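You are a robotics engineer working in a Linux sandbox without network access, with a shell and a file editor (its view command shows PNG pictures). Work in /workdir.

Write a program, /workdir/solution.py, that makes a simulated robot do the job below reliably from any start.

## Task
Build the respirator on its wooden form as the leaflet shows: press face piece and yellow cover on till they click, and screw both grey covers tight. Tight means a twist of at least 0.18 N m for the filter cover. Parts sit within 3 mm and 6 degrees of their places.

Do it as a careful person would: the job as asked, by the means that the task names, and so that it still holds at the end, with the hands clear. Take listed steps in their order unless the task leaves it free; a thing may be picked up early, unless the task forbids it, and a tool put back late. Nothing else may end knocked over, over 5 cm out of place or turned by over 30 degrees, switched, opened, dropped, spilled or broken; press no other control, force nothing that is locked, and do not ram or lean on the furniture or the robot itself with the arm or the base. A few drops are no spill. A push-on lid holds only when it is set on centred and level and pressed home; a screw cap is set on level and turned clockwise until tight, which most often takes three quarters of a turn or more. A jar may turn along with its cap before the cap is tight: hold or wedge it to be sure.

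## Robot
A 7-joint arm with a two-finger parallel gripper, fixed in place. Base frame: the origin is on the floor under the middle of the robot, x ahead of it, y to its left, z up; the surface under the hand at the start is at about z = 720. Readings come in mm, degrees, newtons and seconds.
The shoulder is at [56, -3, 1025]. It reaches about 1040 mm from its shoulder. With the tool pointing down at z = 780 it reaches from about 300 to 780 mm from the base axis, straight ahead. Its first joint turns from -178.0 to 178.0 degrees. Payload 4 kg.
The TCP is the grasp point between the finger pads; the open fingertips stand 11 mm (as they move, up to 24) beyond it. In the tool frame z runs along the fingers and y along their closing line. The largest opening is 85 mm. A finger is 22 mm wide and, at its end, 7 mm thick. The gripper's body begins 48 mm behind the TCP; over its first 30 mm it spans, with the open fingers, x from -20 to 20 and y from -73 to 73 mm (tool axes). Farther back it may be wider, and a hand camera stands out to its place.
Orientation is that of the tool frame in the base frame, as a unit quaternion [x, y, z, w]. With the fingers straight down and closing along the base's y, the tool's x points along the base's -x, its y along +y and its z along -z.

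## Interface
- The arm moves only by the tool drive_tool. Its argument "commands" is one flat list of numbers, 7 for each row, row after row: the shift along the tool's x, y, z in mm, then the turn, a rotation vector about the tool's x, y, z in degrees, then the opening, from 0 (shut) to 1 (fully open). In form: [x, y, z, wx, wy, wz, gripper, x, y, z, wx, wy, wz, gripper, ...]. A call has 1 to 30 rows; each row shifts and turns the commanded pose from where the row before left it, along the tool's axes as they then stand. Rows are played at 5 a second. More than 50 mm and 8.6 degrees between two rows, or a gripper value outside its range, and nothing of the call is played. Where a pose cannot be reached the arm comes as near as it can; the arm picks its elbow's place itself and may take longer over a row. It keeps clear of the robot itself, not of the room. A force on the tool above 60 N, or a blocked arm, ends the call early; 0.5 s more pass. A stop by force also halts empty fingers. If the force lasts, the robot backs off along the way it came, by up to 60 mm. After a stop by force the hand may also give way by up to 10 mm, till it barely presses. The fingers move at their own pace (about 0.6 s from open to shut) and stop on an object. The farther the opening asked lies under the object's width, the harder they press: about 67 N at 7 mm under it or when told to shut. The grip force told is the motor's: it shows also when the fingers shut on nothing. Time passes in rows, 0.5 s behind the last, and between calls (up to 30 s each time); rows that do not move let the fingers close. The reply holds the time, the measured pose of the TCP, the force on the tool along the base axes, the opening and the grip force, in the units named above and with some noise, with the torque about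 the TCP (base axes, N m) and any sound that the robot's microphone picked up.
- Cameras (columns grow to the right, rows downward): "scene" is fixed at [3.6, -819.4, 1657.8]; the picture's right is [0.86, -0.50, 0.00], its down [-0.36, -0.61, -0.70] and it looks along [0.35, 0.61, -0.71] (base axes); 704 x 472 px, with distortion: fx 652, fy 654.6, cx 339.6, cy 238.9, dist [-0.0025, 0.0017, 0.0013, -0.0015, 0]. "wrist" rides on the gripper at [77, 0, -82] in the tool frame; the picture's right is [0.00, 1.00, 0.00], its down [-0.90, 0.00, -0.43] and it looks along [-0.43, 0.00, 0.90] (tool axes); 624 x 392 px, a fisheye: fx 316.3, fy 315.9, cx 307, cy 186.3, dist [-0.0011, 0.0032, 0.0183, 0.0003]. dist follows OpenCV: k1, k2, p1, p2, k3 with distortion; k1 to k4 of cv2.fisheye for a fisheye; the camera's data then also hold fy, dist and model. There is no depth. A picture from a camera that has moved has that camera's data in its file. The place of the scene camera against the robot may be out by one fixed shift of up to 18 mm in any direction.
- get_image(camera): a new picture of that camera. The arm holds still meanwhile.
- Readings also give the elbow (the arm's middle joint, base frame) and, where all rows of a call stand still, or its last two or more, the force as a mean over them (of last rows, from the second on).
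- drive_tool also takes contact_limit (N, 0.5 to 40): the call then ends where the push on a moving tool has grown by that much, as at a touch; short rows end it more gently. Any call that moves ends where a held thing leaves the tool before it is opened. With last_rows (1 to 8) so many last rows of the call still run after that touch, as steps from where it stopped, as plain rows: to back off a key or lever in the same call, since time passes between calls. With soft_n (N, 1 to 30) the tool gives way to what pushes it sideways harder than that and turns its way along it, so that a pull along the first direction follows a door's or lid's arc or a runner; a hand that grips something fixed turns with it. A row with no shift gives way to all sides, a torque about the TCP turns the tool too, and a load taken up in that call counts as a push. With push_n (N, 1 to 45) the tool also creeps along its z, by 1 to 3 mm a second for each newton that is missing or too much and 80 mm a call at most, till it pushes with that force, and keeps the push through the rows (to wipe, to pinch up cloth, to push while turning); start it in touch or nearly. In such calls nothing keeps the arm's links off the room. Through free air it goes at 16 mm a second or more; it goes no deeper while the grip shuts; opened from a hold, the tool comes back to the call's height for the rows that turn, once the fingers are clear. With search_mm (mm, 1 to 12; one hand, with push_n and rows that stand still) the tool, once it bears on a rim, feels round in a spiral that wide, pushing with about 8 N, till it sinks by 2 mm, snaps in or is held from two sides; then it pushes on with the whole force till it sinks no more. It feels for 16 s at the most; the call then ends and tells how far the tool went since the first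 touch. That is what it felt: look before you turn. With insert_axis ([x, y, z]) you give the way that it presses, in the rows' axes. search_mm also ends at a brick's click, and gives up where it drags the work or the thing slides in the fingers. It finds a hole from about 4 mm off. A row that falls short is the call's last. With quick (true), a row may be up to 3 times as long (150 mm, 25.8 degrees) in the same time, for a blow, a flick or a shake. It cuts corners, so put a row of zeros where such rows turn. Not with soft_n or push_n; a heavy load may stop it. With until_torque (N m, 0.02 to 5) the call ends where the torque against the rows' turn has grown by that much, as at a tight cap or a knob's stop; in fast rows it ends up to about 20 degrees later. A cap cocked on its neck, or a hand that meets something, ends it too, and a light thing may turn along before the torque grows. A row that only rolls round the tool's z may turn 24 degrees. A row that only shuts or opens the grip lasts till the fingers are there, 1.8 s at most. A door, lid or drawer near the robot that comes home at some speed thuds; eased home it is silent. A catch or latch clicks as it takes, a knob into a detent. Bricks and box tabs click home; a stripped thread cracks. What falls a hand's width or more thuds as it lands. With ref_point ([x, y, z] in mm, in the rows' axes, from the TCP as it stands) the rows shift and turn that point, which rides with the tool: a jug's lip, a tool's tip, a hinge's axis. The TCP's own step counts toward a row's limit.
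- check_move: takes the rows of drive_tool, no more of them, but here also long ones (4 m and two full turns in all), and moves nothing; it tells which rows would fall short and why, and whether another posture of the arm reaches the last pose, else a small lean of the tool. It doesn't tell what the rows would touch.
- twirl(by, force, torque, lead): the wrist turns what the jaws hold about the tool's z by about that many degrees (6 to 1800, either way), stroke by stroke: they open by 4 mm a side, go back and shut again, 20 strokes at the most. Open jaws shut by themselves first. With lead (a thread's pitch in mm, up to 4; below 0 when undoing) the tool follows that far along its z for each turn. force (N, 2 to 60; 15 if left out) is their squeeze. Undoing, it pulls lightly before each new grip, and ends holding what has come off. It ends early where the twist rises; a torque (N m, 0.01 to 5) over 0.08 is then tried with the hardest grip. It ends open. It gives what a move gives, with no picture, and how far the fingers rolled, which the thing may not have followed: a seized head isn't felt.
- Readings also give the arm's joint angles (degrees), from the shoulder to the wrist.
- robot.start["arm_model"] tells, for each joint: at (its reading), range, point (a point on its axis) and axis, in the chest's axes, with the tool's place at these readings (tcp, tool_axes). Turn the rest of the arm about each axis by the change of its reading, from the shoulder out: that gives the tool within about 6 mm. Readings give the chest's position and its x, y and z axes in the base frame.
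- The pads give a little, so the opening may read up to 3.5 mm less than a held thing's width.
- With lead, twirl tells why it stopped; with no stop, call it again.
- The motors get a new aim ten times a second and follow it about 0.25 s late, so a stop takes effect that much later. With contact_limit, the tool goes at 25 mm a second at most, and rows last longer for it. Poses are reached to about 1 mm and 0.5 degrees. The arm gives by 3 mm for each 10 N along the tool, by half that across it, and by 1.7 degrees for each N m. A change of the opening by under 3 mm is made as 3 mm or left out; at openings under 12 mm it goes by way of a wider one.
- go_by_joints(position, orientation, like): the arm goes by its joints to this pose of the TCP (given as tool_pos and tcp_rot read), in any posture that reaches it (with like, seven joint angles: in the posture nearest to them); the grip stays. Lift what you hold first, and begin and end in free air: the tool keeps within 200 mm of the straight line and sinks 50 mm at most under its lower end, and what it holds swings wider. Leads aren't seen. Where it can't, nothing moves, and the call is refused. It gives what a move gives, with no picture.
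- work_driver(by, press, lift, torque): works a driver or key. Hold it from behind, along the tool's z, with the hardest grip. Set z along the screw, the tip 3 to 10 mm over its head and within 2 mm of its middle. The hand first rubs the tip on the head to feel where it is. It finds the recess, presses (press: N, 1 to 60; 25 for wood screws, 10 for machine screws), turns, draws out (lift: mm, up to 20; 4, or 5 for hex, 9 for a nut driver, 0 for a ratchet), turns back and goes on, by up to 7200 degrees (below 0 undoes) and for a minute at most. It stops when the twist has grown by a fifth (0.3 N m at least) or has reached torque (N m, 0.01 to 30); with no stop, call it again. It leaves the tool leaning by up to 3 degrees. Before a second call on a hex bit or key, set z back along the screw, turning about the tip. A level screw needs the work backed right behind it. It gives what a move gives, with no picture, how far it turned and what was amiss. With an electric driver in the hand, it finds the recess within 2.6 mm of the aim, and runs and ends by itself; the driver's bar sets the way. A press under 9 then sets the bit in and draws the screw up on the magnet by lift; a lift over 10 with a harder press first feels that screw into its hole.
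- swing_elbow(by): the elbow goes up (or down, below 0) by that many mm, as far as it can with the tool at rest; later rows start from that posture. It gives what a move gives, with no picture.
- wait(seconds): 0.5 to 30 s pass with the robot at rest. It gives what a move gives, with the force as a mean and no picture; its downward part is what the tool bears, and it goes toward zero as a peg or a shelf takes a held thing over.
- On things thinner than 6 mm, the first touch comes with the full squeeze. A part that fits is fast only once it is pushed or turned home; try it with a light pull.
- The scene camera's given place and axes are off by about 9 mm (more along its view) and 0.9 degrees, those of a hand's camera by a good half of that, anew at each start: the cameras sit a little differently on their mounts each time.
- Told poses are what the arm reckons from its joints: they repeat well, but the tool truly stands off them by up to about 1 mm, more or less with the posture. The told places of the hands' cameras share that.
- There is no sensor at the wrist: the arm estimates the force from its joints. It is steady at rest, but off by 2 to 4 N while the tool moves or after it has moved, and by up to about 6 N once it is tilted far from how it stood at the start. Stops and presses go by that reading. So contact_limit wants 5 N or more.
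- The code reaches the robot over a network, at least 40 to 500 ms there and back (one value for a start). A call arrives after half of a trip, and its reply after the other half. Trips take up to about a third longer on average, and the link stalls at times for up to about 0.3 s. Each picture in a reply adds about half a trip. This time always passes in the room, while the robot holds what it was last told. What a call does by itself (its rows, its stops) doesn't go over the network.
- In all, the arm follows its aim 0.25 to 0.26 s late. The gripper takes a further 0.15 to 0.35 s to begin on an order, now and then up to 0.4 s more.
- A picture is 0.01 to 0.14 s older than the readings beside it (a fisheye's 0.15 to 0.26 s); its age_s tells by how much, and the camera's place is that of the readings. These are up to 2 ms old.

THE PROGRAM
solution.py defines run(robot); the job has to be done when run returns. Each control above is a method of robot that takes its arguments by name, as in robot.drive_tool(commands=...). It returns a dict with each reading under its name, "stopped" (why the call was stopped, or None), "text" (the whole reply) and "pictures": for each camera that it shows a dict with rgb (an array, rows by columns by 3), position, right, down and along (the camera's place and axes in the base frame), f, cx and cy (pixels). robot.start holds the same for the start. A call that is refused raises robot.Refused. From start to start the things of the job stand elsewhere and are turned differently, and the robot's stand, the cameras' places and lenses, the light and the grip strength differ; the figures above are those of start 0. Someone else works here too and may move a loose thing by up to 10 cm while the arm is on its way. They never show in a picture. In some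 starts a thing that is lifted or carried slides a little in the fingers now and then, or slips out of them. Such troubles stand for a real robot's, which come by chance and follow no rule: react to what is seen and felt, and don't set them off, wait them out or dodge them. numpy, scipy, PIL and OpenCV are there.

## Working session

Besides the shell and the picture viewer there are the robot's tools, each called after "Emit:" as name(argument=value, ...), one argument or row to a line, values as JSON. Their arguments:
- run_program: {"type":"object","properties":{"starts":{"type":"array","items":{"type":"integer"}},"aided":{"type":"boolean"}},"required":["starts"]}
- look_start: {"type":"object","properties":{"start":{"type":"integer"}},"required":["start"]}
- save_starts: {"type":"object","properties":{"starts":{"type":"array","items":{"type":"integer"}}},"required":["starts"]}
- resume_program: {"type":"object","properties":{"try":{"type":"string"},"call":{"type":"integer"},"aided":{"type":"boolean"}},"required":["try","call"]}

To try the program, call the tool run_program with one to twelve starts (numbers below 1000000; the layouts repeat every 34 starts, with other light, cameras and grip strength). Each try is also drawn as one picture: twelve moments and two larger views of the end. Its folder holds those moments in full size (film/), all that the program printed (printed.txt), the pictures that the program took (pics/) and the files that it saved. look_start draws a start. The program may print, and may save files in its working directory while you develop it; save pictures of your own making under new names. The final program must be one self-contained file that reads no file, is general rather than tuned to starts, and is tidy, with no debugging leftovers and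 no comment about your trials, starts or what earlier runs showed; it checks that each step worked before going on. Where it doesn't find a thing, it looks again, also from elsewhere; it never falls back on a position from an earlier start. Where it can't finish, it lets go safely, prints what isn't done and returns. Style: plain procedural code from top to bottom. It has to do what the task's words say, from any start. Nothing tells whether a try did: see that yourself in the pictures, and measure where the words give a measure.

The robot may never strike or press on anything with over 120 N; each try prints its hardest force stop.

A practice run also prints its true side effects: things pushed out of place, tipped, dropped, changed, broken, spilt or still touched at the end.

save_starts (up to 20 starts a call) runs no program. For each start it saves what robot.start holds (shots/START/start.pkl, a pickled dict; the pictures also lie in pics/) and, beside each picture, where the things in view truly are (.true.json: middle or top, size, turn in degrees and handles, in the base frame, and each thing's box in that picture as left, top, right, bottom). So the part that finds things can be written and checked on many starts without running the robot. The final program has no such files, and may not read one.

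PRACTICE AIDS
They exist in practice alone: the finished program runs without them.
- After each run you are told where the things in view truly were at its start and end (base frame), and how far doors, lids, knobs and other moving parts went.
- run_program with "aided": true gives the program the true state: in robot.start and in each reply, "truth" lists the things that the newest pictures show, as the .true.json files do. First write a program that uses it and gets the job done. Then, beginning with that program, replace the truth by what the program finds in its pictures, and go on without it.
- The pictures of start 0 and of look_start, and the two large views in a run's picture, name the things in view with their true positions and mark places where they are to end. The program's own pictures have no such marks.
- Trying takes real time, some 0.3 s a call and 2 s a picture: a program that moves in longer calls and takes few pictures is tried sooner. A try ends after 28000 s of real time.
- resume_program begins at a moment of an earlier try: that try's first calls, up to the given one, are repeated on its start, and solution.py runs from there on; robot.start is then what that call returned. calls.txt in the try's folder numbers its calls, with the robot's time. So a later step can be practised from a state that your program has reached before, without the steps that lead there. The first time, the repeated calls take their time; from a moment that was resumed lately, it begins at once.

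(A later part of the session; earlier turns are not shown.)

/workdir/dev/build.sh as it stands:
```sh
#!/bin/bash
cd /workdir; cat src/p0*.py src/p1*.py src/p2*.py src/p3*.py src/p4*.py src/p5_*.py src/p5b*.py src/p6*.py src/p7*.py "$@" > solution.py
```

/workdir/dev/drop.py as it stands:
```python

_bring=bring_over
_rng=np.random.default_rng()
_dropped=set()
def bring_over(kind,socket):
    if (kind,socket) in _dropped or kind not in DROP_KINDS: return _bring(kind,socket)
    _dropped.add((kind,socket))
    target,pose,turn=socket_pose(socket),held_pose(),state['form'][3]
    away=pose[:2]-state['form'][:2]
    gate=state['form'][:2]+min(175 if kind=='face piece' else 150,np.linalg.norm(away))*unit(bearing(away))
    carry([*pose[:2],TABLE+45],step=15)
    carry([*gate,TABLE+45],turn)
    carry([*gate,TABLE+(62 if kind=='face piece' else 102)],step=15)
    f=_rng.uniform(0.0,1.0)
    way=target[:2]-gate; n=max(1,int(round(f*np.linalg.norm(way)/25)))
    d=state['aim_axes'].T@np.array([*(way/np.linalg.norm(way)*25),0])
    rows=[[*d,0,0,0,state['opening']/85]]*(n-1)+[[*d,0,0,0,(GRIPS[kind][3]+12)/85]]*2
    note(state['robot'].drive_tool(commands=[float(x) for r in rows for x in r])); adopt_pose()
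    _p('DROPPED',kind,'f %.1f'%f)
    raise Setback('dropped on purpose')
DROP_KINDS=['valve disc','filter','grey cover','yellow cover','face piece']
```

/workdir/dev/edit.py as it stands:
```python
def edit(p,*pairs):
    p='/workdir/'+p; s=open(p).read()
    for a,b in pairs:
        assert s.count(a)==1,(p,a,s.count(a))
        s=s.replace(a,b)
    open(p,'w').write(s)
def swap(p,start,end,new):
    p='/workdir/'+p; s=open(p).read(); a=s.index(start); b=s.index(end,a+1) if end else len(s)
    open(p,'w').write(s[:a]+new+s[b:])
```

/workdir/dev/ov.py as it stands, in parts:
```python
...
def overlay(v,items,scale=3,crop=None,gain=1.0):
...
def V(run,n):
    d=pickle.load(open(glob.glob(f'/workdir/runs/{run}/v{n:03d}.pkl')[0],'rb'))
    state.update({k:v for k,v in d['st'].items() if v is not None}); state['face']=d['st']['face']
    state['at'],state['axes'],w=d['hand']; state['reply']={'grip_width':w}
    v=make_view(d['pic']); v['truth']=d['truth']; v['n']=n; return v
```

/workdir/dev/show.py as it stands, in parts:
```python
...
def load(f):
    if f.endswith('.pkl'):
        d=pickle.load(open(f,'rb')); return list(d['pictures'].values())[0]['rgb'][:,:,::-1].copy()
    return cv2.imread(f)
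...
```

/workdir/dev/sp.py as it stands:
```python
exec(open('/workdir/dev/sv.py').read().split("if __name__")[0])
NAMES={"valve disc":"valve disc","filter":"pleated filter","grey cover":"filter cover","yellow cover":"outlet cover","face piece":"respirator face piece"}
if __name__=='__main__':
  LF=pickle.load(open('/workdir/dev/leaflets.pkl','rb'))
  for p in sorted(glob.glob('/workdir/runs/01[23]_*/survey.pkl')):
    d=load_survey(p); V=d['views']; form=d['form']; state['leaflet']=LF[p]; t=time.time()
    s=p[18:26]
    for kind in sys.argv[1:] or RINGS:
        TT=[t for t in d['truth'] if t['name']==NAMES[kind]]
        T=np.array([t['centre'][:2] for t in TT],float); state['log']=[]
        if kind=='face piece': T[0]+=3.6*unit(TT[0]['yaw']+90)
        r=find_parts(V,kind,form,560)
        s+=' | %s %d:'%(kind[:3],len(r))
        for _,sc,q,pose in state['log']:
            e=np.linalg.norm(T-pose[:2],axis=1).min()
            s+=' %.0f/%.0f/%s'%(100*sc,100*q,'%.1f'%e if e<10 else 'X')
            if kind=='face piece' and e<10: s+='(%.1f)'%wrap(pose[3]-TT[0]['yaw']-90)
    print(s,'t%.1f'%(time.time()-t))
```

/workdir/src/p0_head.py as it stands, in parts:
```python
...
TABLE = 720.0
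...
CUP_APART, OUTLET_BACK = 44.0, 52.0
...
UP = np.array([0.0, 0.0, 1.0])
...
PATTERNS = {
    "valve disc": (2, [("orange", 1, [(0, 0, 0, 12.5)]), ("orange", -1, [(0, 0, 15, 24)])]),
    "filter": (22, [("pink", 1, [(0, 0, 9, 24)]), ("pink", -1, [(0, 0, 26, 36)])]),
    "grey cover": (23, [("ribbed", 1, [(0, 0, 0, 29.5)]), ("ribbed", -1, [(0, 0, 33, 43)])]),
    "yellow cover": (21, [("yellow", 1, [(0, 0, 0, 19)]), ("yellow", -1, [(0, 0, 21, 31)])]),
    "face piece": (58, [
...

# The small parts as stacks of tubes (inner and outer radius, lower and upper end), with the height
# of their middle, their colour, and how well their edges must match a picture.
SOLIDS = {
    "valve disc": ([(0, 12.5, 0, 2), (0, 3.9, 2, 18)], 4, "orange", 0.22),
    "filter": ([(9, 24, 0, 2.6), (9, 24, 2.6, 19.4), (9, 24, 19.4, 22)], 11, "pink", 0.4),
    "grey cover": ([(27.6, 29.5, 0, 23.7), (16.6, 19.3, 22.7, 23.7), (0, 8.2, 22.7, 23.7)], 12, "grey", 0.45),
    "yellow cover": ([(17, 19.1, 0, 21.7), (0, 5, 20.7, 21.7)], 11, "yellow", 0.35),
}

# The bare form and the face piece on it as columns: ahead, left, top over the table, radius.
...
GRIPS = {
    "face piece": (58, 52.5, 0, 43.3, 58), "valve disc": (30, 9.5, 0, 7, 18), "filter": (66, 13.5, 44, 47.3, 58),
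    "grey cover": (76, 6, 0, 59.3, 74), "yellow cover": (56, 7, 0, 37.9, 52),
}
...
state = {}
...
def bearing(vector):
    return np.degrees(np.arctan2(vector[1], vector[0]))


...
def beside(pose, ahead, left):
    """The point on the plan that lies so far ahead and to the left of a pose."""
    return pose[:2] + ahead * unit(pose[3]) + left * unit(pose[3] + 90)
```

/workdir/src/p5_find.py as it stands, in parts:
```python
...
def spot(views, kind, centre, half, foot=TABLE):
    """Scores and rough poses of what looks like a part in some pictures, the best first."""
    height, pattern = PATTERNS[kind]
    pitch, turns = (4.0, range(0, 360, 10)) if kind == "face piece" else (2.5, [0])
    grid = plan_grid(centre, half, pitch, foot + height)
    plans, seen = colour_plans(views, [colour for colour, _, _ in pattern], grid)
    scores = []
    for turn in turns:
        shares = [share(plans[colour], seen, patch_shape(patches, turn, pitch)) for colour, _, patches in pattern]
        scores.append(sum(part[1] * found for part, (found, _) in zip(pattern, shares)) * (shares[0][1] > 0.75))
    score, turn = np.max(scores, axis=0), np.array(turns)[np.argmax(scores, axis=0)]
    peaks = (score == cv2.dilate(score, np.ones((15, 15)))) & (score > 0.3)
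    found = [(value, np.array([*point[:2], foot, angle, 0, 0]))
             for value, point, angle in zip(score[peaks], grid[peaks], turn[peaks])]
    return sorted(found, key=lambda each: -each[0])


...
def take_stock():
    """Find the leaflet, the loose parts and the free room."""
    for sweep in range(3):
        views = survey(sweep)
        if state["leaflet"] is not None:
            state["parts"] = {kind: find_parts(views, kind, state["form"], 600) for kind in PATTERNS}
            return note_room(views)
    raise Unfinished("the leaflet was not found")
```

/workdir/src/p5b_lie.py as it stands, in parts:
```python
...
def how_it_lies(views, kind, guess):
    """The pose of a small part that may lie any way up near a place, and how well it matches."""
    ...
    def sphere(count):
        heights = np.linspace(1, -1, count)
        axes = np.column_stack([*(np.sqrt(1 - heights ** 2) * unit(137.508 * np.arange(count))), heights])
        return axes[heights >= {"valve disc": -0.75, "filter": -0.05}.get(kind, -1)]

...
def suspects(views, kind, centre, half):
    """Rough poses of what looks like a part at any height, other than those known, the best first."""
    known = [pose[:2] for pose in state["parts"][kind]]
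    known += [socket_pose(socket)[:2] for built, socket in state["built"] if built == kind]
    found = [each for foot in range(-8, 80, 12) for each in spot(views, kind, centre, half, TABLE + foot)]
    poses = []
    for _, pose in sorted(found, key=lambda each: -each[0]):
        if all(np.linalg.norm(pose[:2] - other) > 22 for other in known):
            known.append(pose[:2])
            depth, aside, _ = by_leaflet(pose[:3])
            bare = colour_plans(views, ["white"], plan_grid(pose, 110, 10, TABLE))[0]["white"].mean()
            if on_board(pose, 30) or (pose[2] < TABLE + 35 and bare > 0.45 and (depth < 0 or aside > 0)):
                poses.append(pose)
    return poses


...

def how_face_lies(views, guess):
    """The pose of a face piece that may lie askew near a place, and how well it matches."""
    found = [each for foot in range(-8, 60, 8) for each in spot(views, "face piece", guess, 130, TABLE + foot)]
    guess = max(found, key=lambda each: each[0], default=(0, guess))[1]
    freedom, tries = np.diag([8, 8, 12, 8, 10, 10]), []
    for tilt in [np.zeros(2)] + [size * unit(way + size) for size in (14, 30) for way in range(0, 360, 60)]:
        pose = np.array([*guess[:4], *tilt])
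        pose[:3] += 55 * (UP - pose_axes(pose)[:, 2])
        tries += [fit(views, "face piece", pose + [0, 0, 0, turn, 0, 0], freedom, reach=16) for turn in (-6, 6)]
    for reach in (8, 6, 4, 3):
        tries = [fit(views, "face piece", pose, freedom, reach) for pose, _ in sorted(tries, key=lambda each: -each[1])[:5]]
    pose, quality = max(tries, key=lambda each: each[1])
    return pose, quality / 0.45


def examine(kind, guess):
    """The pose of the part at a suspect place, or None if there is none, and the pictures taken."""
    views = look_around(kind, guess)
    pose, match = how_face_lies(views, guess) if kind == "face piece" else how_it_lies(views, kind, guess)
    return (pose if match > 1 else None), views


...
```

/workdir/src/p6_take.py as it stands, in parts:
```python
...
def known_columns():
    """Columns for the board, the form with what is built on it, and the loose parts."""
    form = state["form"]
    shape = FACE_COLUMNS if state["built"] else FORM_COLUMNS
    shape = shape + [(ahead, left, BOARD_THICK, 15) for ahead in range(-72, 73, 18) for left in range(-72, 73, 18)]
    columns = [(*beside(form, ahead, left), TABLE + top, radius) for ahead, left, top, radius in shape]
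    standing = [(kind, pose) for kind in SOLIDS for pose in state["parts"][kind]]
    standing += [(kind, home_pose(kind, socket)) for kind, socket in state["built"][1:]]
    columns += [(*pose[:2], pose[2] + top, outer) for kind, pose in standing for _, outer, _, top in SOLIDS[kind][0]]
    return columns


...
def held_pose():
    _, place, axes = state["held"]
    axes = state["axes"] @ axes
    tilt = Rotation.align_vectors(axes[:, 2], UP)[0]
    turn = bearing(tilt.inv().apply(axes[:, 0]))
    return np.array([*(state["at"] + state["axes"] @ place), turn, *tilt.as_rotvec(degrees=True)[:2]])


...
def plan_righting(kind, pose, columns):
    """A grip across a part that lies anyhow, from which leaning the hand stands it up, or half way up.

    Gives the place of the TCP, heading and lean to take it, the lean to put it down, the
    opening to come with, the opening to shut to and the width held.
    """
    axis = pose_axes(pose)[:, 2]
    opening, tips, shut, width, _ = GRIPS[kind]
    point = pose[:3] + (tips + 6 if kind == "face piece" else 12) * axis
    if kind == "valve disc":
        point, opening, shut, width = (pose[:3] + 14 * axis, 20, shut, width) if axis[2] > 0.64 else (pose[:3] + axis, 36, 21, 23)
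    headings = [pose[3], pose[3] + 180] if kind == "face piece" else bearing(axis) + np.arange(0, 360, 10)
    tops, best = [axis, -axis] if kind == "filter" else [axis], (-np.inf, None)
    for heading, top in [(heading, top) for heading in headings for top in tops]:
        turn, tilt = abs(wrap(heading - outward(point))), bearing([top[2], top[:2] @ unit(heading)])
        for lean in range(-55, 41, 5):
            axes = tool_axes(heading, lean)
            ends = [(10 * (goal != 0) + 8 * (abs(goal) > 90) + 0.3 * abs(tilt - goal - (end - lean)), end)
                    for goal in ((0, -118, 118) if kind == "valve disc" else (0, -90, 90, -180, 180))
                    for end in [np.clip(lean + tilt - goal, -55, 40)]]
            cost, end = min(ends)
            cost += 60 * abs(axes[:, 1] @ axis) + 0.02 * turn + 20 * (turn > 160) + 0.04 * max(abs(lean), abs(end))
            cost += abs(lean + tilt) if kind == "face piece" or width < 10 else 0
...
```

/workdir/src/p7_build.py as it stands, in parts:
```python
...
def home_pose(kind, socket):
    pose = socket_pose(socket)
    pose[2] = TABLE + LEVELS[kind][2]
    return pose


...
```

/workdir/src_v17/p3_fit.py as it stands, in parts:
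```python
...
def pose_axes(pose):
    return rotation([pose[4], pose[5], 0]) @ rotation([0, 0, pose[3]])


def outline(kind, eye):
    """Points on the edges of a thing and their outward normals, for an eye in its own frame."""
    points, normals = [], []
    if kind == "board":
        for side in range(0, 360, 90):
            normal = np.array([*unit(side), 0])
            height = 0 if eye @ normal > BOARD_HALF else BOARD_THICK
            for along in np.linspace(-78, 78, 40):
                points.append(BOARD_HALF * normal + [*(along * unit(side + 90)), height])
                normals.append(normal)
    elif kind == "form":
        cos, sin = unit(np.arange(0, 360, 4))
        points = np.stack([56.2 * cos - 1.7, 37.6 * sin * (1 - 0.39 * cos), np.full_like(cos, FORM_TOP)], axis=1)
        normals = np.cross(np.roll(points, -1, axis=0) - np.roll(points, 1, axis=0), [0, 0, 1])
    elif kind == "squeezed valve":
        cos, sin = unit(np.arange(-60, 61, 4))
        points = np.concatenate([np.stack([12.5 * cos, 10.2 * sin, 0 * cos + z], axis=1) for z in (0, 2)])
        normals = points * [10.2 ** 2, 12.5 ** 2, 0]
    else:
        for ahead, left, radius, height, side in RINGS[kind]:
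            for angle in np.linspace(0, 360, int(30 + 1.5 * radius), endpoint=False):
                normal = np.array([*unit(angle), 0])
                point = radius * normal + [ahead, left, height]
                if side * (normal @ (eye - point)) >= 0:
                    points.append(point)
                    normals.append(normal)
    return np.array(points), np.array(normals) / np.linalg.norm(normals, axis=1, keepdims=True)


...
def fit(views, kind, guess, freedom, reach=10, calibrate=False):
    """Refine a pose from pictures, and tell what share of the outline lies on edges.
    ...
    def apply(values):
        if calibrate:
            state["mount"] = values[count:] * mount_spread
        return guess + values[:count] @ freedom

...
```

View /workdir/dev/t.png

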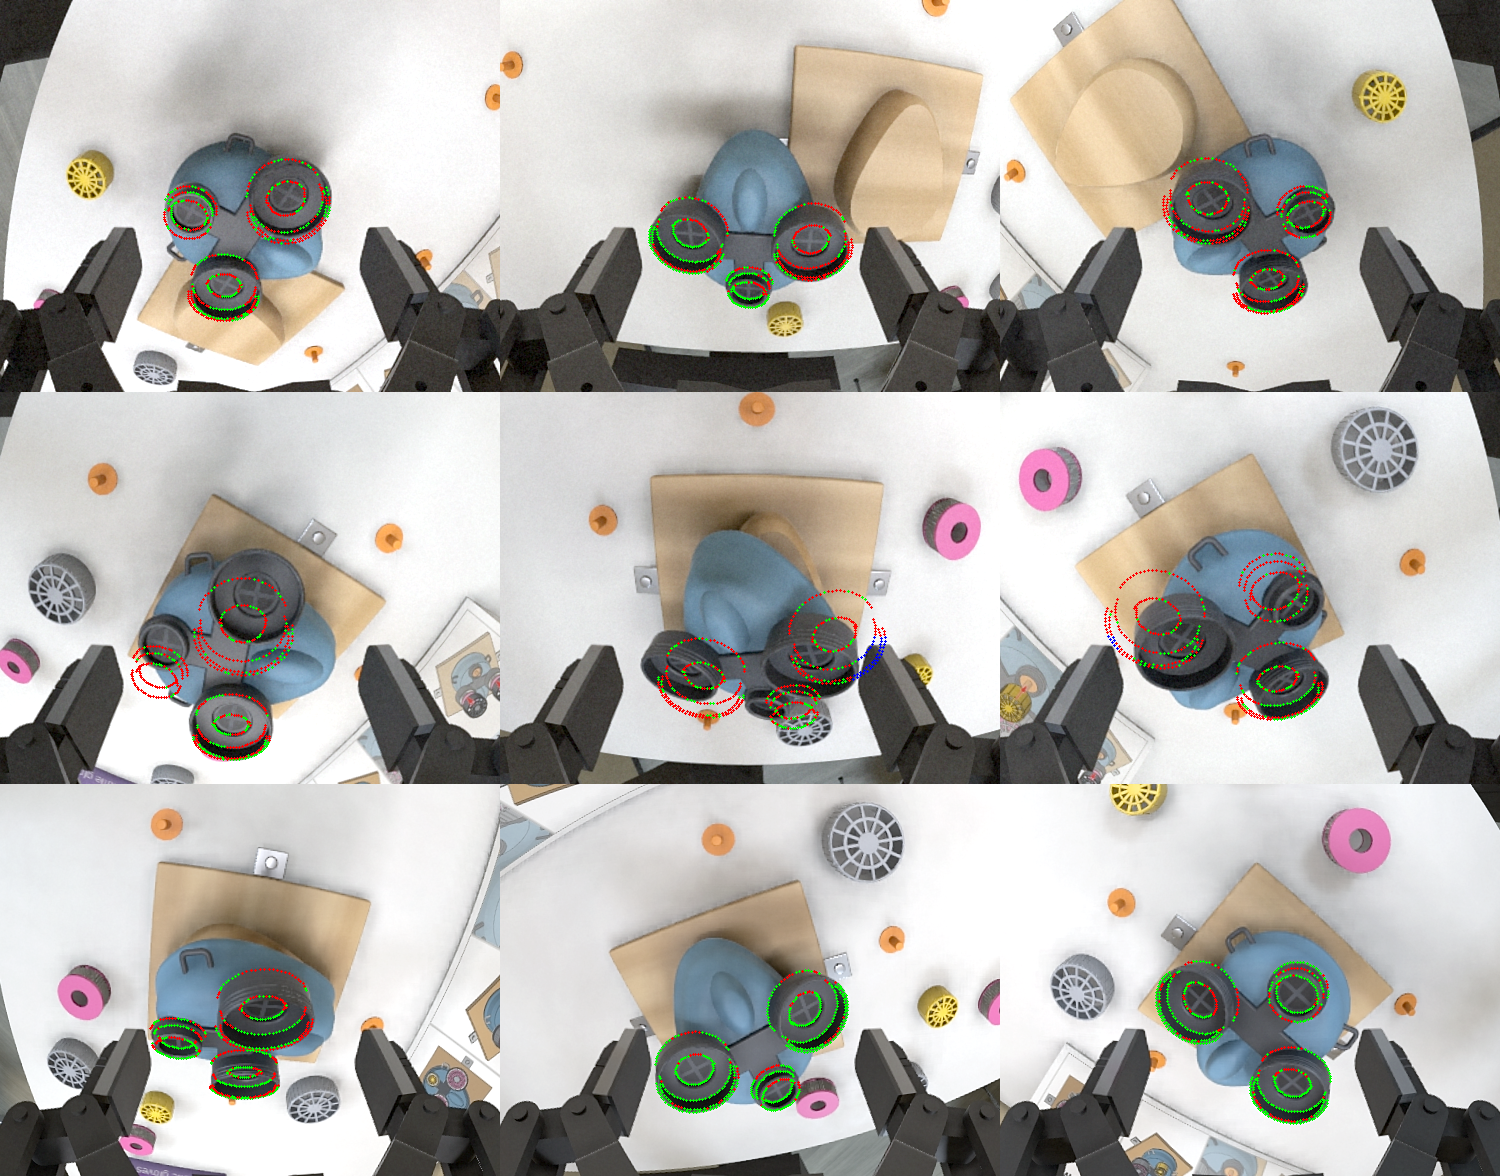

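```bash
cd /workdir; python - <<'E'
import sys; sys.path.insert(0,'dev')
from edit import *
edit('src/p0_head.py',('''11, "yellow", 0.35),
''','''11, "yellow", 0.35),
    "cup": ([(24.7, 27, 42.3, 61.3), (13, 24.7, 42.3, 50.7)], 52, "black", 0.3),
'''),("# The small parts as stacks","# The round parts as stacks"))
edit('src/p5b_lie.py',('{"valve disc": -0.75, "filter": -0.05}','{"valve disc": -0.75, "filter": -0.05, "cup": 0.6}'))
swap('src/p5b_lie.py','def how_face_lies','def examine','''def how_face_lies(views, guess):
    """The pose of a face piece that may lie askew near a place, found by its cups, and how well it matches."""
    found = [each for foot in range(-8, 60, 8) for each in spot(views, "face piece", guess, 130, TABLE + foot)]
    score, guess = max(found, key=lambda each: each[0], default=(0, guess))
    if score < 0.5:
        return guess, 0
    cups = [how_it_lies(views, "cup", np.array([*beside(guess, 0, left), guess[2] + 8]))[0] for left in (CUP_APART, -CUP_APART)]
    ups = np.array([pose_axes(cup)[:, 2] for cup in cups])
    middles = np.array(cups)[:, :3] + SOLIDS["cup"][1] * ups
    print(np.linalg.norm(middles[0] - middles[1]), np.round(cups))
    axes = Rotation.align_vectors([middles[0] - middles[1], ups.sum(axis=0)], np.eye(3)[1:])[0].as_matrix()
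    pose = as_pose(middles.mean(axis=0) - SOLIDS["cup"][1] * axes[:, 2], axes)
    print(pose.round())
    pose, quality = fit(views, "face piece", pose, np.diag([3, 3, 3, 3, 4, 4]), reach=3)
    return pose, quality / 0.45


''')
edit('src/p3_fit.py',('''def outline(kind, eye):''','''def as_pose(foot, axes):
    tilt = Rotation.align_vectors(axes[:, 2], UP)[0]
    return np.array([*foot, bearing(tilt.inv().apply(axes[:, 0])), *tilt.as_rotvec(degrees=True)[:2]])


def outline(kind, eye):'''))
edit('src/p6_take.py',('''    axes = state["axes"] @ axes
    tilt = Rotation.align_vectors(axes[:, 2], UP)[0]
    turn = bearing(tilt.inv().apply(axes[:, 0]))
    return np.array([*(state["at"] + state["axes"] @ place), turn, *tilt.as_rotvec(degrees=True)[:2]])
''','''    return as_pose(state["at"] + state["axes"] @ place, state["axes"] @ axes)
'''),('''for kind in SOLIDS for pose in state["parts"][kind]]''','''for kind, poses in state["parts"].items() if kind in SOLIDS for pose in poses]'''))
E
dev/build.sh; cat > dev/t11.py <<'E'
exec(open('/workdir/dev/ov.py').read())
for a in sys.argv[1:]:
    run,ns=a.split(':')
    for n in map(int,ns.split(',')):
        e=pickle.load(open(f'/workdir/runs/{run}/e{n:03d}.pkl','rb')); kind=e['kind']
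        vs=[V(run,e['n']+i) for i in range(3)]; t0=time.time()
        pose,m=how_face_lies(vs,e['guess']) if kind=='face piece' else how_it_lies(vs,kind,e['guess'])
        half={'valve disc':9,'face piece':31}.get(kind,11); t=e['t']
        print(run,e['n'],kind,'match %.2f'%m,pose.round(),'tilt %.0f'%np.linalg.norm(pose[4:]),t and (t['tilt'],np.round(pose[:3]+half*pose_axes(pose)[:,2]-t['centre'])),'%.0fs'%(time.time()-t0),flush=True)
E
python dev/t11.py 019_start12:18,21,27 019_start9:18,24 020_start11:18,56,69,72,75,119,131 020_start12:18 020_start16:18,54 020_start9:18
```

```text
89.12939032572244 [[381. 379. 739.   0.   2. -18.]
 [459. 344. 765.   0.   2. -18.]]
[421. 361. 752.  67.   1. -19.]
019_start12 18 face piece match 1.50 [420. 361. 752.  67.   1. -19.] tilt 19 (18, array([2., 4., 1.])) 4s
019_start12 21 face piece match 0.00 [234. 133. 760.  40.   0.   0.] tilt 0 None 1s
019_start12 27 face piece match 0.00 [378. 313. 712. 110.   0.   0.] tilt 0 None 1s
88.36218558558429 [[474.  -6. 722.   0.  -7.  -2.]
 [487. -93. 733.   0.  -7.  -2.]]
[480. -50. 728.   9.  -7.  -2.]
019_start9 18 face piece match 1.59 [480. -50. 728.   8.  -7.  -2.] tilt 7 (7, array([3., 1., 0.])) 4s
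89.28371322074169 [[465. 193. 721.   0.   0.   0.]
 [496. 109. 721.   0.   0.   0.]]
[480. 151. 721.  20.   0.   0.]
019_start9 24 face piece match 1.69 [480. 151. 721.  20.   0.  -0.] tilt 0 (0, array([3., 1., 1.])) 4s
87.38993077008358 [[461.  52. 724.   0.  -7.  -2.]
 [463. -35. 732.   0.  -7.  -2.]]
[462.  10. 728.   1.  -5.  -2.]
020_start11 18 face piece match 0.94 [463.  10. 728.   0.  -5.  -2.] tilt 6 (6, array([ 3., -1.,  2.])) 4s
103.25410123245094 [[429.  -5. 724.   0. -35. -10.]
 [355. -92. 733.   0. -25.  34.]]
[400. -26. 717. -21.  -4.   1.]
020_start11 56 face piece match 0.67 [398. -30. 715. -21.  -3.   2.] tilt 4 (6, array([-60., -41., -11.])) 4s
020_start11 69 face piece match 0.00 [351. -59. 720.   0.   0.   0.] tilt 0 (6, array([-108.,  -72.,   -6.])) 1s
81.25884567233281 [[ 336.  -62.  734.    0.  -16.   45.]
 [ 341. -143.  763.    0.  -25.   29.]]
[ 338. -101.  747.  -13.  -19.   36.]
020_start11 72 face piece match 0.60 [335. -97. 746. -12. -20.  37.] tilt 42 (6, array([-106., -100.,   12.])) 4s
79.56129712366435 [[ 423. -105.  727.    0.  -38.   -3.]
 [ 426.  -20.  732.    0.  -30.  -12.]]
[ 424.  -29.  720. -177.    5.   -6.]
020_start11 75 face piece match 1.05 [ 427.  -29.  719. -178.    4.   -5.] tilt 6 None 4s
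020_start11 119 face piece match 0.00 [ 178. -486.  712.    0.    0.    0.] tilt 0 None 1s
020_start11 131 face piece match 0.00 [-110.   51.  776.  220.    0.    0.] tilt 0 None 1s
89.20835509807833 [[307. 437. 723.   0.  -9.  -6.]
 [376. 385. 733.   0.  -3.  -8.]]
[339. 413. 727.  50.  -4.  -5.]
020_start12 18 face piece match 1.67 [340. 413. 728.  50.  -4.  -6.] tilt 7 (7, array([2., 3., 0.])) 4s
89.28605714219886 [[ 508. -111.  765.    0.   18.    7.]
 [ 512. -195.  735.    0.   18.    7.]]
[ 510. -152.  750.    4.   19.    7.]
020_start16 18 face piece match 1.55 [ 512. -152.  750.    3.   19.    4.] tilt 20 (20, array([ 2., -0.,  0.])) 4s
88.95504482602435 [[ 509. -110.  764.    0.   18.    7.]
 [ 513. -194.  735.    0.   18.    7.]]
[ 511. -152.  750.    4.   19.    7.]
020_start16 54 face piece match 1.45 [ 513. -152.  750.    3.   19.    4.] tilt 20 (20, array([ 3.,  0., -0.])) 4s
89.0 [[ 512. -105.  735.    0.    0.    0.]
 [ 512. -194.  735.    0.    0.    0.]]
[ 512. -150.  735.    0.    0.    0.]
020_start9 18 face piece match 1.49 [ 512. -150.  735.   -0.    0.   -0.] tilt 0 (0, array([3., 0., 1.])) 4s
```

```bash
cd /workdir; cat > dev/t10.py <<'E'
exec(open('/workdir/dev/ov.py').read())
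rows=[]
for run,n,p in (('020_start11',69,[463,10,728,0,-5,-2]),('020_start11',75,[427,-29,719,-178,4,-5])):
    vs=[V(run,n+i) for i in range(3)]
    print([v['hand'][0] for v in vs])
    rows.append(np.hstack([overlay(v,[('face piece',np.array(p,float))],scale=1,crop=[62,0,562,392]) for v in vs]))
cv2.imwrite('dev/t.png',np.vstack(rows))
E
python dev/t10.py; dev/L runs/020_start11/log.txt 220 | head -40 | tail -32
```

```text
[array([ 314.8, -314. ,  880.4]), array([ 412.8, -345.7,  881.3]), array([ 391.6, -246.2,  880.9])]
[array([ 348.2, -354.1,  880.1]), array([ 372.2, -364. ,  881.5]), array([ 368.9, -338.1,  881.2])]
 235.2 EXAMINE face piece 37 guess [ 289. -633. 724.] got None truth None
 260.2 EXAMINE face piece 40 guess [ 313. -605. 748.] got None truth None
 285.2 EXAMINE face piece 43 guess [ 269. -513. 736.] got None truth None
 319.0 EXAMINE face piece 46 guess [249. 275. 712.] got None truth None
 374.8 EXAMINE face piece 56 guess [485. 3. 784.] got (([379. , -46.1, 784.9]), 'tilt 29') truth ([459.0, 13.0, 757.0], 6)
 374.8 plan_righting [face piece,[369.9 -57.8 757.6 316.6 -22.5 17.5],arr] -> [[386.1 -34.8 825. ],496.63,-5,-2.06,58,0,43.30]
 400.3 grip [face piece,[369.9 -57.8 757.6 316.6 -22.5 17.5],[386.1 -34.8 825. ],496.63,0,43.30] RAISES Setback('the fingers met something on the way down to the face piece')
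 460.5 EXAMINE face piece 69 guess [461. 7. 724.] got None truth ([459.0, 13.0, 757.0], 6)
 484.7 EXAMINE face piece 72 guess [477. -13. 760.] got None truth ([459.0, 13.0, 757.0], 6)
 509.4 EXAMINE face piece 75 guess [493. -33. 796.] got (([424.2, -45.9, 758.8]), 'tilt 11') truth None
 509.4 plan_righting [face piece,[421.8 -51.5 728.4 173.7 -10.4 4.4],arr] -> [[427.7 -41.1 801.7],173.73,5,1.71,58,0,43.30]
 532.9 grip [face piece,[421.8 -51.5 728.4 173.7 -10.4 4.4],[427.7 -41.1 801.7],173.73,0,43.30] RAISES Setback('the fingers met something on the way down to the face piece')
 592.8 EXAMINE face piece 88 guess [461. 7. 724.] got None truth ([459.0, 13.0, 757.0], 6)
 616.1 EXAMINE face piece 91 guess [477. -13. 760.] got None truth ([459.0, 13.0, 757.0], 6)
 640.0 EXAMINE face piece 94 guess [493. -33. 796.] got (([426.2, -32.1, 749.1]), 'tilt 13') truth None
 640.0 plan_righting [face piece,[430.5 -37.8 718.9 167.1 -10.6 -8.1],arr] -> [[419.6 -26.4 791.6],167.06,-10,0.36,58,0,43.30]
 663.4 grip [face piece,[430.5 -37.8 718.9 167.1 -10.6 -8.1],[419.6 -26.4 791.6],167.06,0,43.30] RAISES Setback('the fingers met something on the way down to the face piece')
 724.0 EXAMINE face piece 107 guess [461. 7. 724.] got None truth ([459.0, 13.0, 757.0], 6)
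 747.4 EXAMINE face piece 110 guess [477. -13. 760.] got None truth ([459.0, 13.0, 757.0], 6)
 770.5 EXAMINE face piece 113 guess [493. -33. 796.] got (([425.4, -32.1, 705. ]), 'tilt 33') truth None
 770.5 plan_righting [face piece,[421.1 -48.6 679.1 186.8 -32.3 8.3],arr] -> [[429.1 -17.5 744. ],186.81,0,-13.40,58,0,43.30]
 793.5 grip [face piece,[421.1 -48.6 679.1 186.8 -32.3 8.3],[429.1 -17.5 744. ],186.81,0,43.30] RAISES Setback('the fingers met something on the way down to the face piece')
 823.0 EXAMINE face piece 119 guess [ 177.8 -486.2 712. ] got (([ 169.6, -485.7, 722.9]), 'tilt 25') truth None
 823.0 plan_righting [face piece,[ 156.5 -484.6 694.8 1.5 2.2 24.9],arr] -> [[ 187.9 -486.6 762.3],181.46,25,0.13,58,0,43.30]
 846.8 grip [face piece,[ 156.5 -484.6 694.8 1.5 2.2 24.9],[ 187.9 -486.6 762.3],181.46,0,43.30] RAISES Setback('the fingers met something on the way down to the face piece')
 878.4 EXAMINE face piece 125 guess [ -74.5 -504.5 748. ] got (([ -92.9, -497.7, 770.6]), 'tilt 25') truth None
 878.4 plan_righting [face piece,[ -80.5 -501.4 742.5 350.6 -7.2 -23.6],arr] -> [[-110.6 -493.2 810.1],350.58,25,0.48,58,0,43.30]
 896.8 grip [face piece,[ -80.5 -501.4 742.5 350.6 -7.2 -23.6],[-110.6 -493.2 810.1],350.58,0,43.30] RAISES Setback('the fingers met something on the way down to the face piece')
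 922.9 EXAMINE face piece 131 guess [-167.8 24.7 748. ] got (([-116.7, 39.8, 819.2]), 'tilt 16') truth None
 922.9 plan_righting [face piece,[-114. 31.7 789.4 216.3 -15.2 -5.1],arr] -> [[-121.4 45.3 861.4],396.28,10,15.00,58,0,43.30]
 946.5 grip [face piece,[-114. 31.7 789.4 216.3 -15.2 -5.1],[-121.4 45.3 861.4],396.28,0,43.30] RAISES Setback('the fingers met something on the way down to the face piece')
 964.7 EXAMINE face piece 137 guess [-176.9 206.6 712. ] got (([-142.5, 191.5, 698.6]), 'tilt 31') truth None
```

View /workdir/dev/t.png

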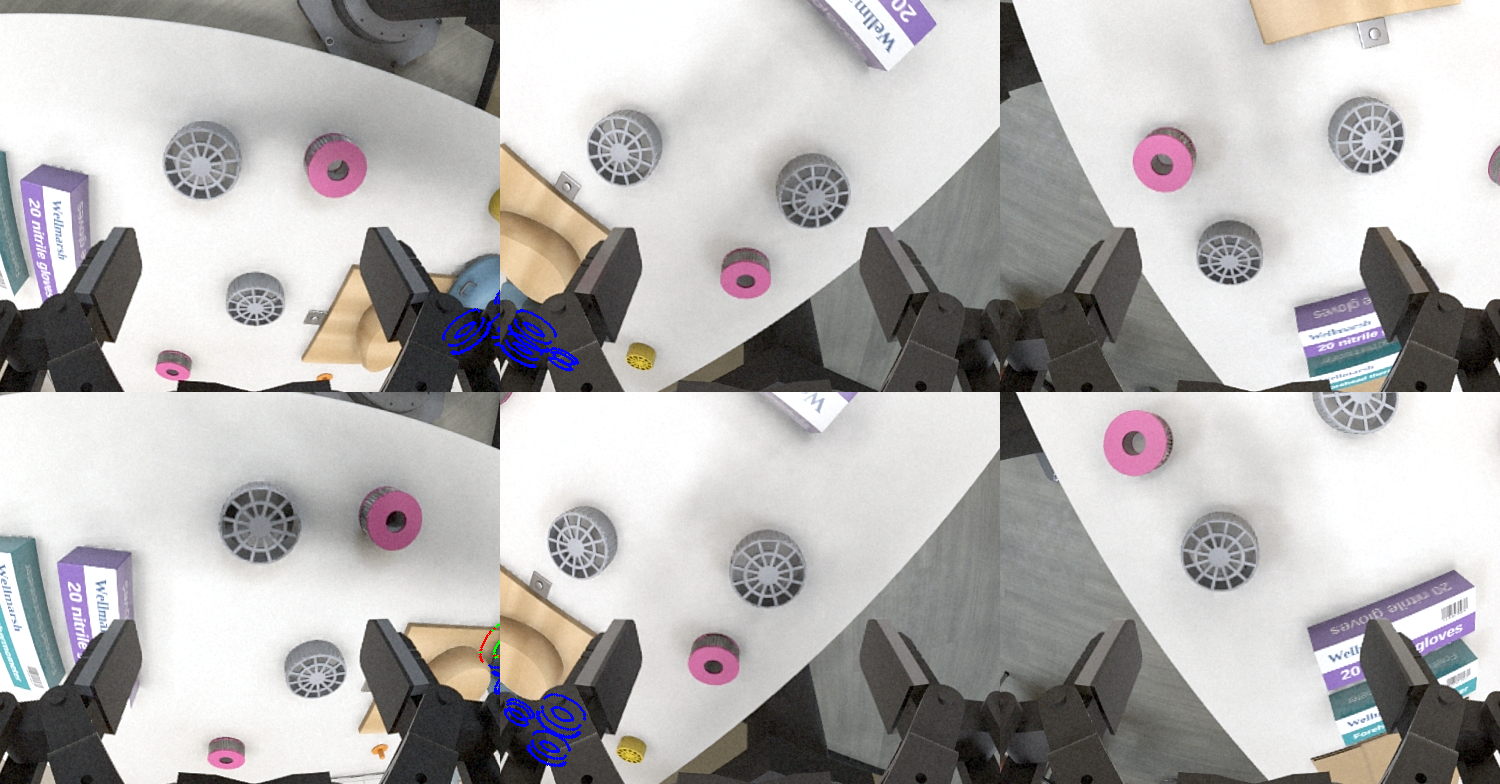

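```bash
cd /workdir; python - <<'E'
import sys; sys.path.insert(0,'dev')
from edit import *
swap('src/p5b_lie.py','def how_face_lies','def examine','''def how_face_lies(views, guess):
    """The pose of a face piece that may lie askew near a place, found by its cups, and how well it matches."""
    found = [each for foot in range(-8, 60, 8) for each in spot(views, "face piece", guess, 130, TABLE + foot)]
    score, guess = max(found, key=lambda each: each[0], default=(0, guess))
    cups, matches = zip(*[how_it_lies(views, "cup", np.array([*beside(guess, 0, left), guess[2] + 8]))
                          for left in (CUP_APART, -CUP_APART)])
    ups = np.array([pose_axes(cup)[:, 2] for cup in cups])
    left, right = np.array(cups)[:, :3] + SOLIDS["cup"][1] * ups
    print(score,np.linalg.norm(left-right), matches)
    if score < 0.5 or abs(np.linalg.norm(left - right) - 2 * CUP_APART) > 5:
        return guess, 0
    axes = Rotation.align_vectors([left - right, ups.sum(axis=0)], np.eye(3)[1:])[0].as_matrix()
    pose = as_pose((left + right) / 2 - SOLIDS["cup"][1] * axes[:, 2], axes)
    return fit(views, "face piece", pose, np.diag([3, 3, 3, 3, 4, 4]), reach=3)[0], min(matches)


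''')
E
dev/build.sh; python dev/t11.py 019_start12:18,21,27 019_start9:18,24 020_start11:18,56,75 020_start12:18 020_start16:18 020_start9:18 | cut -c1-150
```

```text
0.82206625 89.12939032572244 (np.float64(1.6187638804418478), np.float64(1.4611232161904217))
019_start12 18 face piece match 1.46 [420. 361. 752.  67.   1. -19.] tilt 19 (18, array([2., 4., 1.])) 4s
0.3696007 95.47131614505402 (np.float64(0.20753717289142604), np.float64(0.08227466735912206))
019_start12 21 face piece match 0.00 [234. 133. 760.  40.   0.   0.] tilt 0 None 4s
0.34890845 108.27202570155166 (np.float64(0.45304898827794143), np.float64(0.3860716985507655))
019_start12 27 face piece match 0.00 [378. 313. 712. 110.   0.   0.] tilt 0 None 4s
0.8863827 88.36218558558429 (np.float64(1.6160889738638777), np.float64(1.5831233919063212))
019_start9 18 face piece match 1.58 [480. -50. 728.   8.  -7.  -2.] tilt 7 (7, array([3., 1., 0.])) 4s
0.93048894 89.28371322074169 (np.float64(1.647681787146731), np.float64(1.6507803154978637))
019_start9 24 face piece match 1.65 [480. 151. 721.  20.   0.  -0.] tilt 0 (0, array([3., 1., 1.])) 4s
0.9175985 87.38993077008358 (np.float64(1.3399352379250093), np.float64(1.4038812748432679))
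020_start11 18 face piece match 1.34 [463.  10. 728.   0.  -5.  -2.] tilt 6 (6, array([ 3., -1.,  2.])) 4s
0.5934582 103.25410123245094 (np.float64(0.471408166097074), np.float64(0.3813099987316217))
020_start11 56 face piece match 0.00 [387. -15. 712. 330.   0.   0.] tilt 0 (6, array([-72., -28., -14.])) 4s
0.6114792 79.56129712366435 (np.float64(0.5001588573184709), np.float64(0.4261067185522023))
020_start11 75 face piece match 0.00 [423. -43. 712. 180.   0.   0.] tilt 0 None 4s
0.9019973 89.20835509807833 (np.float64(1.5419500393805634), np.float64(1.5386196045370923))
020_start12 18 face piece match 1.54 [340. 413. 728.  50.  -4.  -6.] tilt 7 (7, array([2., 3., 0.])) 4s
0.82012624 89.28605714219886 (np.float64(1.497168929552256), np.float64(1.5573485845205701))
020_start16 18 face piece match 1.50 [ 512. -152.  750.    3.   19.    4.] tilt 20 (20, array([ 2., -0.,  0.])) 4s
0.9242648 89.0 (np.float64(1.5815893733739015), np.float64(1.6482774759275214))
020_start9 18 face piece match 1.58 [ 512. -150.  735.   -0.    0.   -0.] tilt 0 (0, array([3., 0., 1.])) 4s
```

```bash
cd /workdir; python - <<'E'
import sys; sys.path.insert(0,'dev')
from edit import *
edit('src/p5b_lie.py',('''    print(score,np.linalg.norm(left-right), matches)
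''',''),
('''    found = [each for foot in range(-8, 80, 12) for each in spot(views, kind, centre, half, TABLE + foot)]
    poses = []
    for _, pose in sorted(found, key=lambda each: -each[0]):
        if all(np.linalg.norm(pose[:2] - other) > 22 for other in known):
''','''    found = [each for foot in range(-8, 80, 12) for each in spot(views, kind, centre, half, TABLE + foot)]
    if kind == "grey cover":
        found += spot(views, "cover on edge", centre, half, TABLE + 18)
    poses = []
    for _, pose in sorted(found, key=lambda each: -each[0]):
        within = 260 < np.linalg.norm(pose[:2] - state["shoulder"][:2]) < 900
        if within and all(np.linalg.norm(pose[:2] - other) > 22 for other in known):
'''),
('''    return (pose if match > 1 else None), views
''','''    built = any(np.linalg.norm(pose[:3] - home_pose(*step)[:3]) < 4 for step in state["built"] if step[0] == kind)
    return (pose if match > 1 and not built else None), views
'''))
edit('src/p0_head.py',('"black", 0.3)','"black", 0.25)'),
('''    "yellow cover": (21, [("yellow"''','''    "cover on edge": (22, [("grey", 0.8, [(ahead, 0, 0, 10) for ahead in (-16, 0, 16)]),
                           ("grey", -0.8, [(ahead, left, 0, 8) for ahead in (-12, 12) for left in (-30, 30)])]),
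    "yellow cover": (21, [("yellow"'''))
edit('src/p5_find.py',('''    pitch, turns = (4.0, range(0, 360, 10)) if kind == "face piece" else (2.5, [0])
''','''    pitch, turns = (2.5, [0]) if kind in SOLIDS else (4.0, range(0, 360, 10))
'''),('for kind in PATTERNS}','for kind in GRIPS}'))
edit('src/p6_take.py',('''    opening, tips, shut, width, _ = GRIPS[kind]
    point = pose[:3] + (tips + 6 if kind == "face piece" else 12) * axis
    if kind == "valve disc":
        point, opening, shut, width = (pose[:3] + 14 * axis, 20, shut, width) if axis[2] > 0.64 else (pose[:3] + axis, 36, 21, 23)
    headings = [pose[3], pose[3] + 180] if kind == "face piece" else bearing(axis) + np.arange(0, 360, 10)
    tops, best = [axis, -axis] if kind == "filter" else [axis], (-np.inf, None)
    for heading, top in [(heading, top) for heading in headings for top in tops]:
''','''    opening, _, shut, width, _ = GRIPS[kind]
    point = pose[:3] + (14 if kind == "valve disc" else 12) * axis
    if kind == "valve disc" and axis[2] < 0.64:
        point, opening, shut, width = pose[:3] + axis, 36, 21, 23
    elif kind == "face piece":
        cups = pose[:3] + np.array([[0, CUP_APART, 55], [0, -CUP_APART, 55]]) @ pose_axes(pose).T
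        point, opening, shut, width = cups[cups[:, 2].argmax()], 68, 48, 53.5
    tops, best = [axis, -axis] if kind == "filter" else [axis], (-np.inf, None)
    for heading, top in [(bearing(axis) + turn, top) for turn in range(0, 360, 10) for top in tops]:
'''))
E
dev/build.sh; cat > dev/t12.py <<'E'
exec(open('/workdir/dev/ov.py').read())
LF=pickle.load(open('/workdir/runs/020_start12/v020.pkl','rb'))['st']['leaflet']
for run,n,p in (('018_start12',53,[589,65,749]),('018_start11',54,[618,-632,750])):
    vs=[V(run,n+i) for i in range(3)]; print([v['hand'][0] for v in vs],state['leaflet'])
    print([(round(float(s),2),q[:4].round()) for s,q in spot(vs,'cover on edge',state['form'],600,TABLE+18)[:6]])
    print([(round(float(s),2),q[:4].round()) for s,q in spot(vs,'grey cover',state['form'],600,TABLE+18)[:6]])
E
python dev/t12.py
```

```text
[array([428.7, 322.4, 910.6]), array([431.8, 361.3, 909.7]), array([467. , 320.1, 910. ])] [614.66 444.98 720.    52.   226.24]
[(0.8, array([264.,  -3., 738.,  70.])), (0.8, array([476., -19., 738., 120.])), (0.8, array([480., -19., 738., 120.])), (0.8, array([556., -95., 738., 150.])), (0.69, array([380.,  29., 738., 120.])), (0.61, array([564., 501., 738.,  90.]))]
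[(0.51, array([ 27., 208., 738.,   0.])), (0.48, array([549., -92., 738.,   0.])), (0.48, array([617.,  93., 738.,   0.])), (0.45, array([357., 381., 738.,   0.])), (0.37, array([394., 333., 738.,   0.])), (0.37, array([247.,  26., 738.,   0.]))]
[array([ 472.2, -147.5,  909.9]), array([ 506.9, -131.4,  909.9]), array([ 488.5, -181.4,  910.2])] [713.97 -25.36 720.     3.   224.56]
[(0.8, array([ 270., -320.,  738.,   70.])), (0.8, array([  26., -200.,  738.,   20.])), (0.72, array([382.,  12., 738., 170.])), (0.68, array([ 406., -292.,  738.,  140.])), (0.63, array([270.,   4., 738.,  90.])), (0.59, array([266.,  64., 738.,  90.]))]
[(0.73, array([ 397., -303.,  738.,    0.])), (0.55, array([132., -33., 738.,   0.])), (0.43, array([107., -93., 738.,   0.])), (0.42, array([697., 185., 738.,   0.])), (0.41, array([450., -95., 738.,   0.])), (0.4, array([197., 145., 738.,   0.]))]
```

```bash
cd /workdir; sed -i "s/^DROP_KINDS=.*/DROP_KINDS=['grey cover','yellow cover','face piece']/" dev/drop.py; dev/build.sh dev/log.py dev/drop.py
```

```text
(no output)
```

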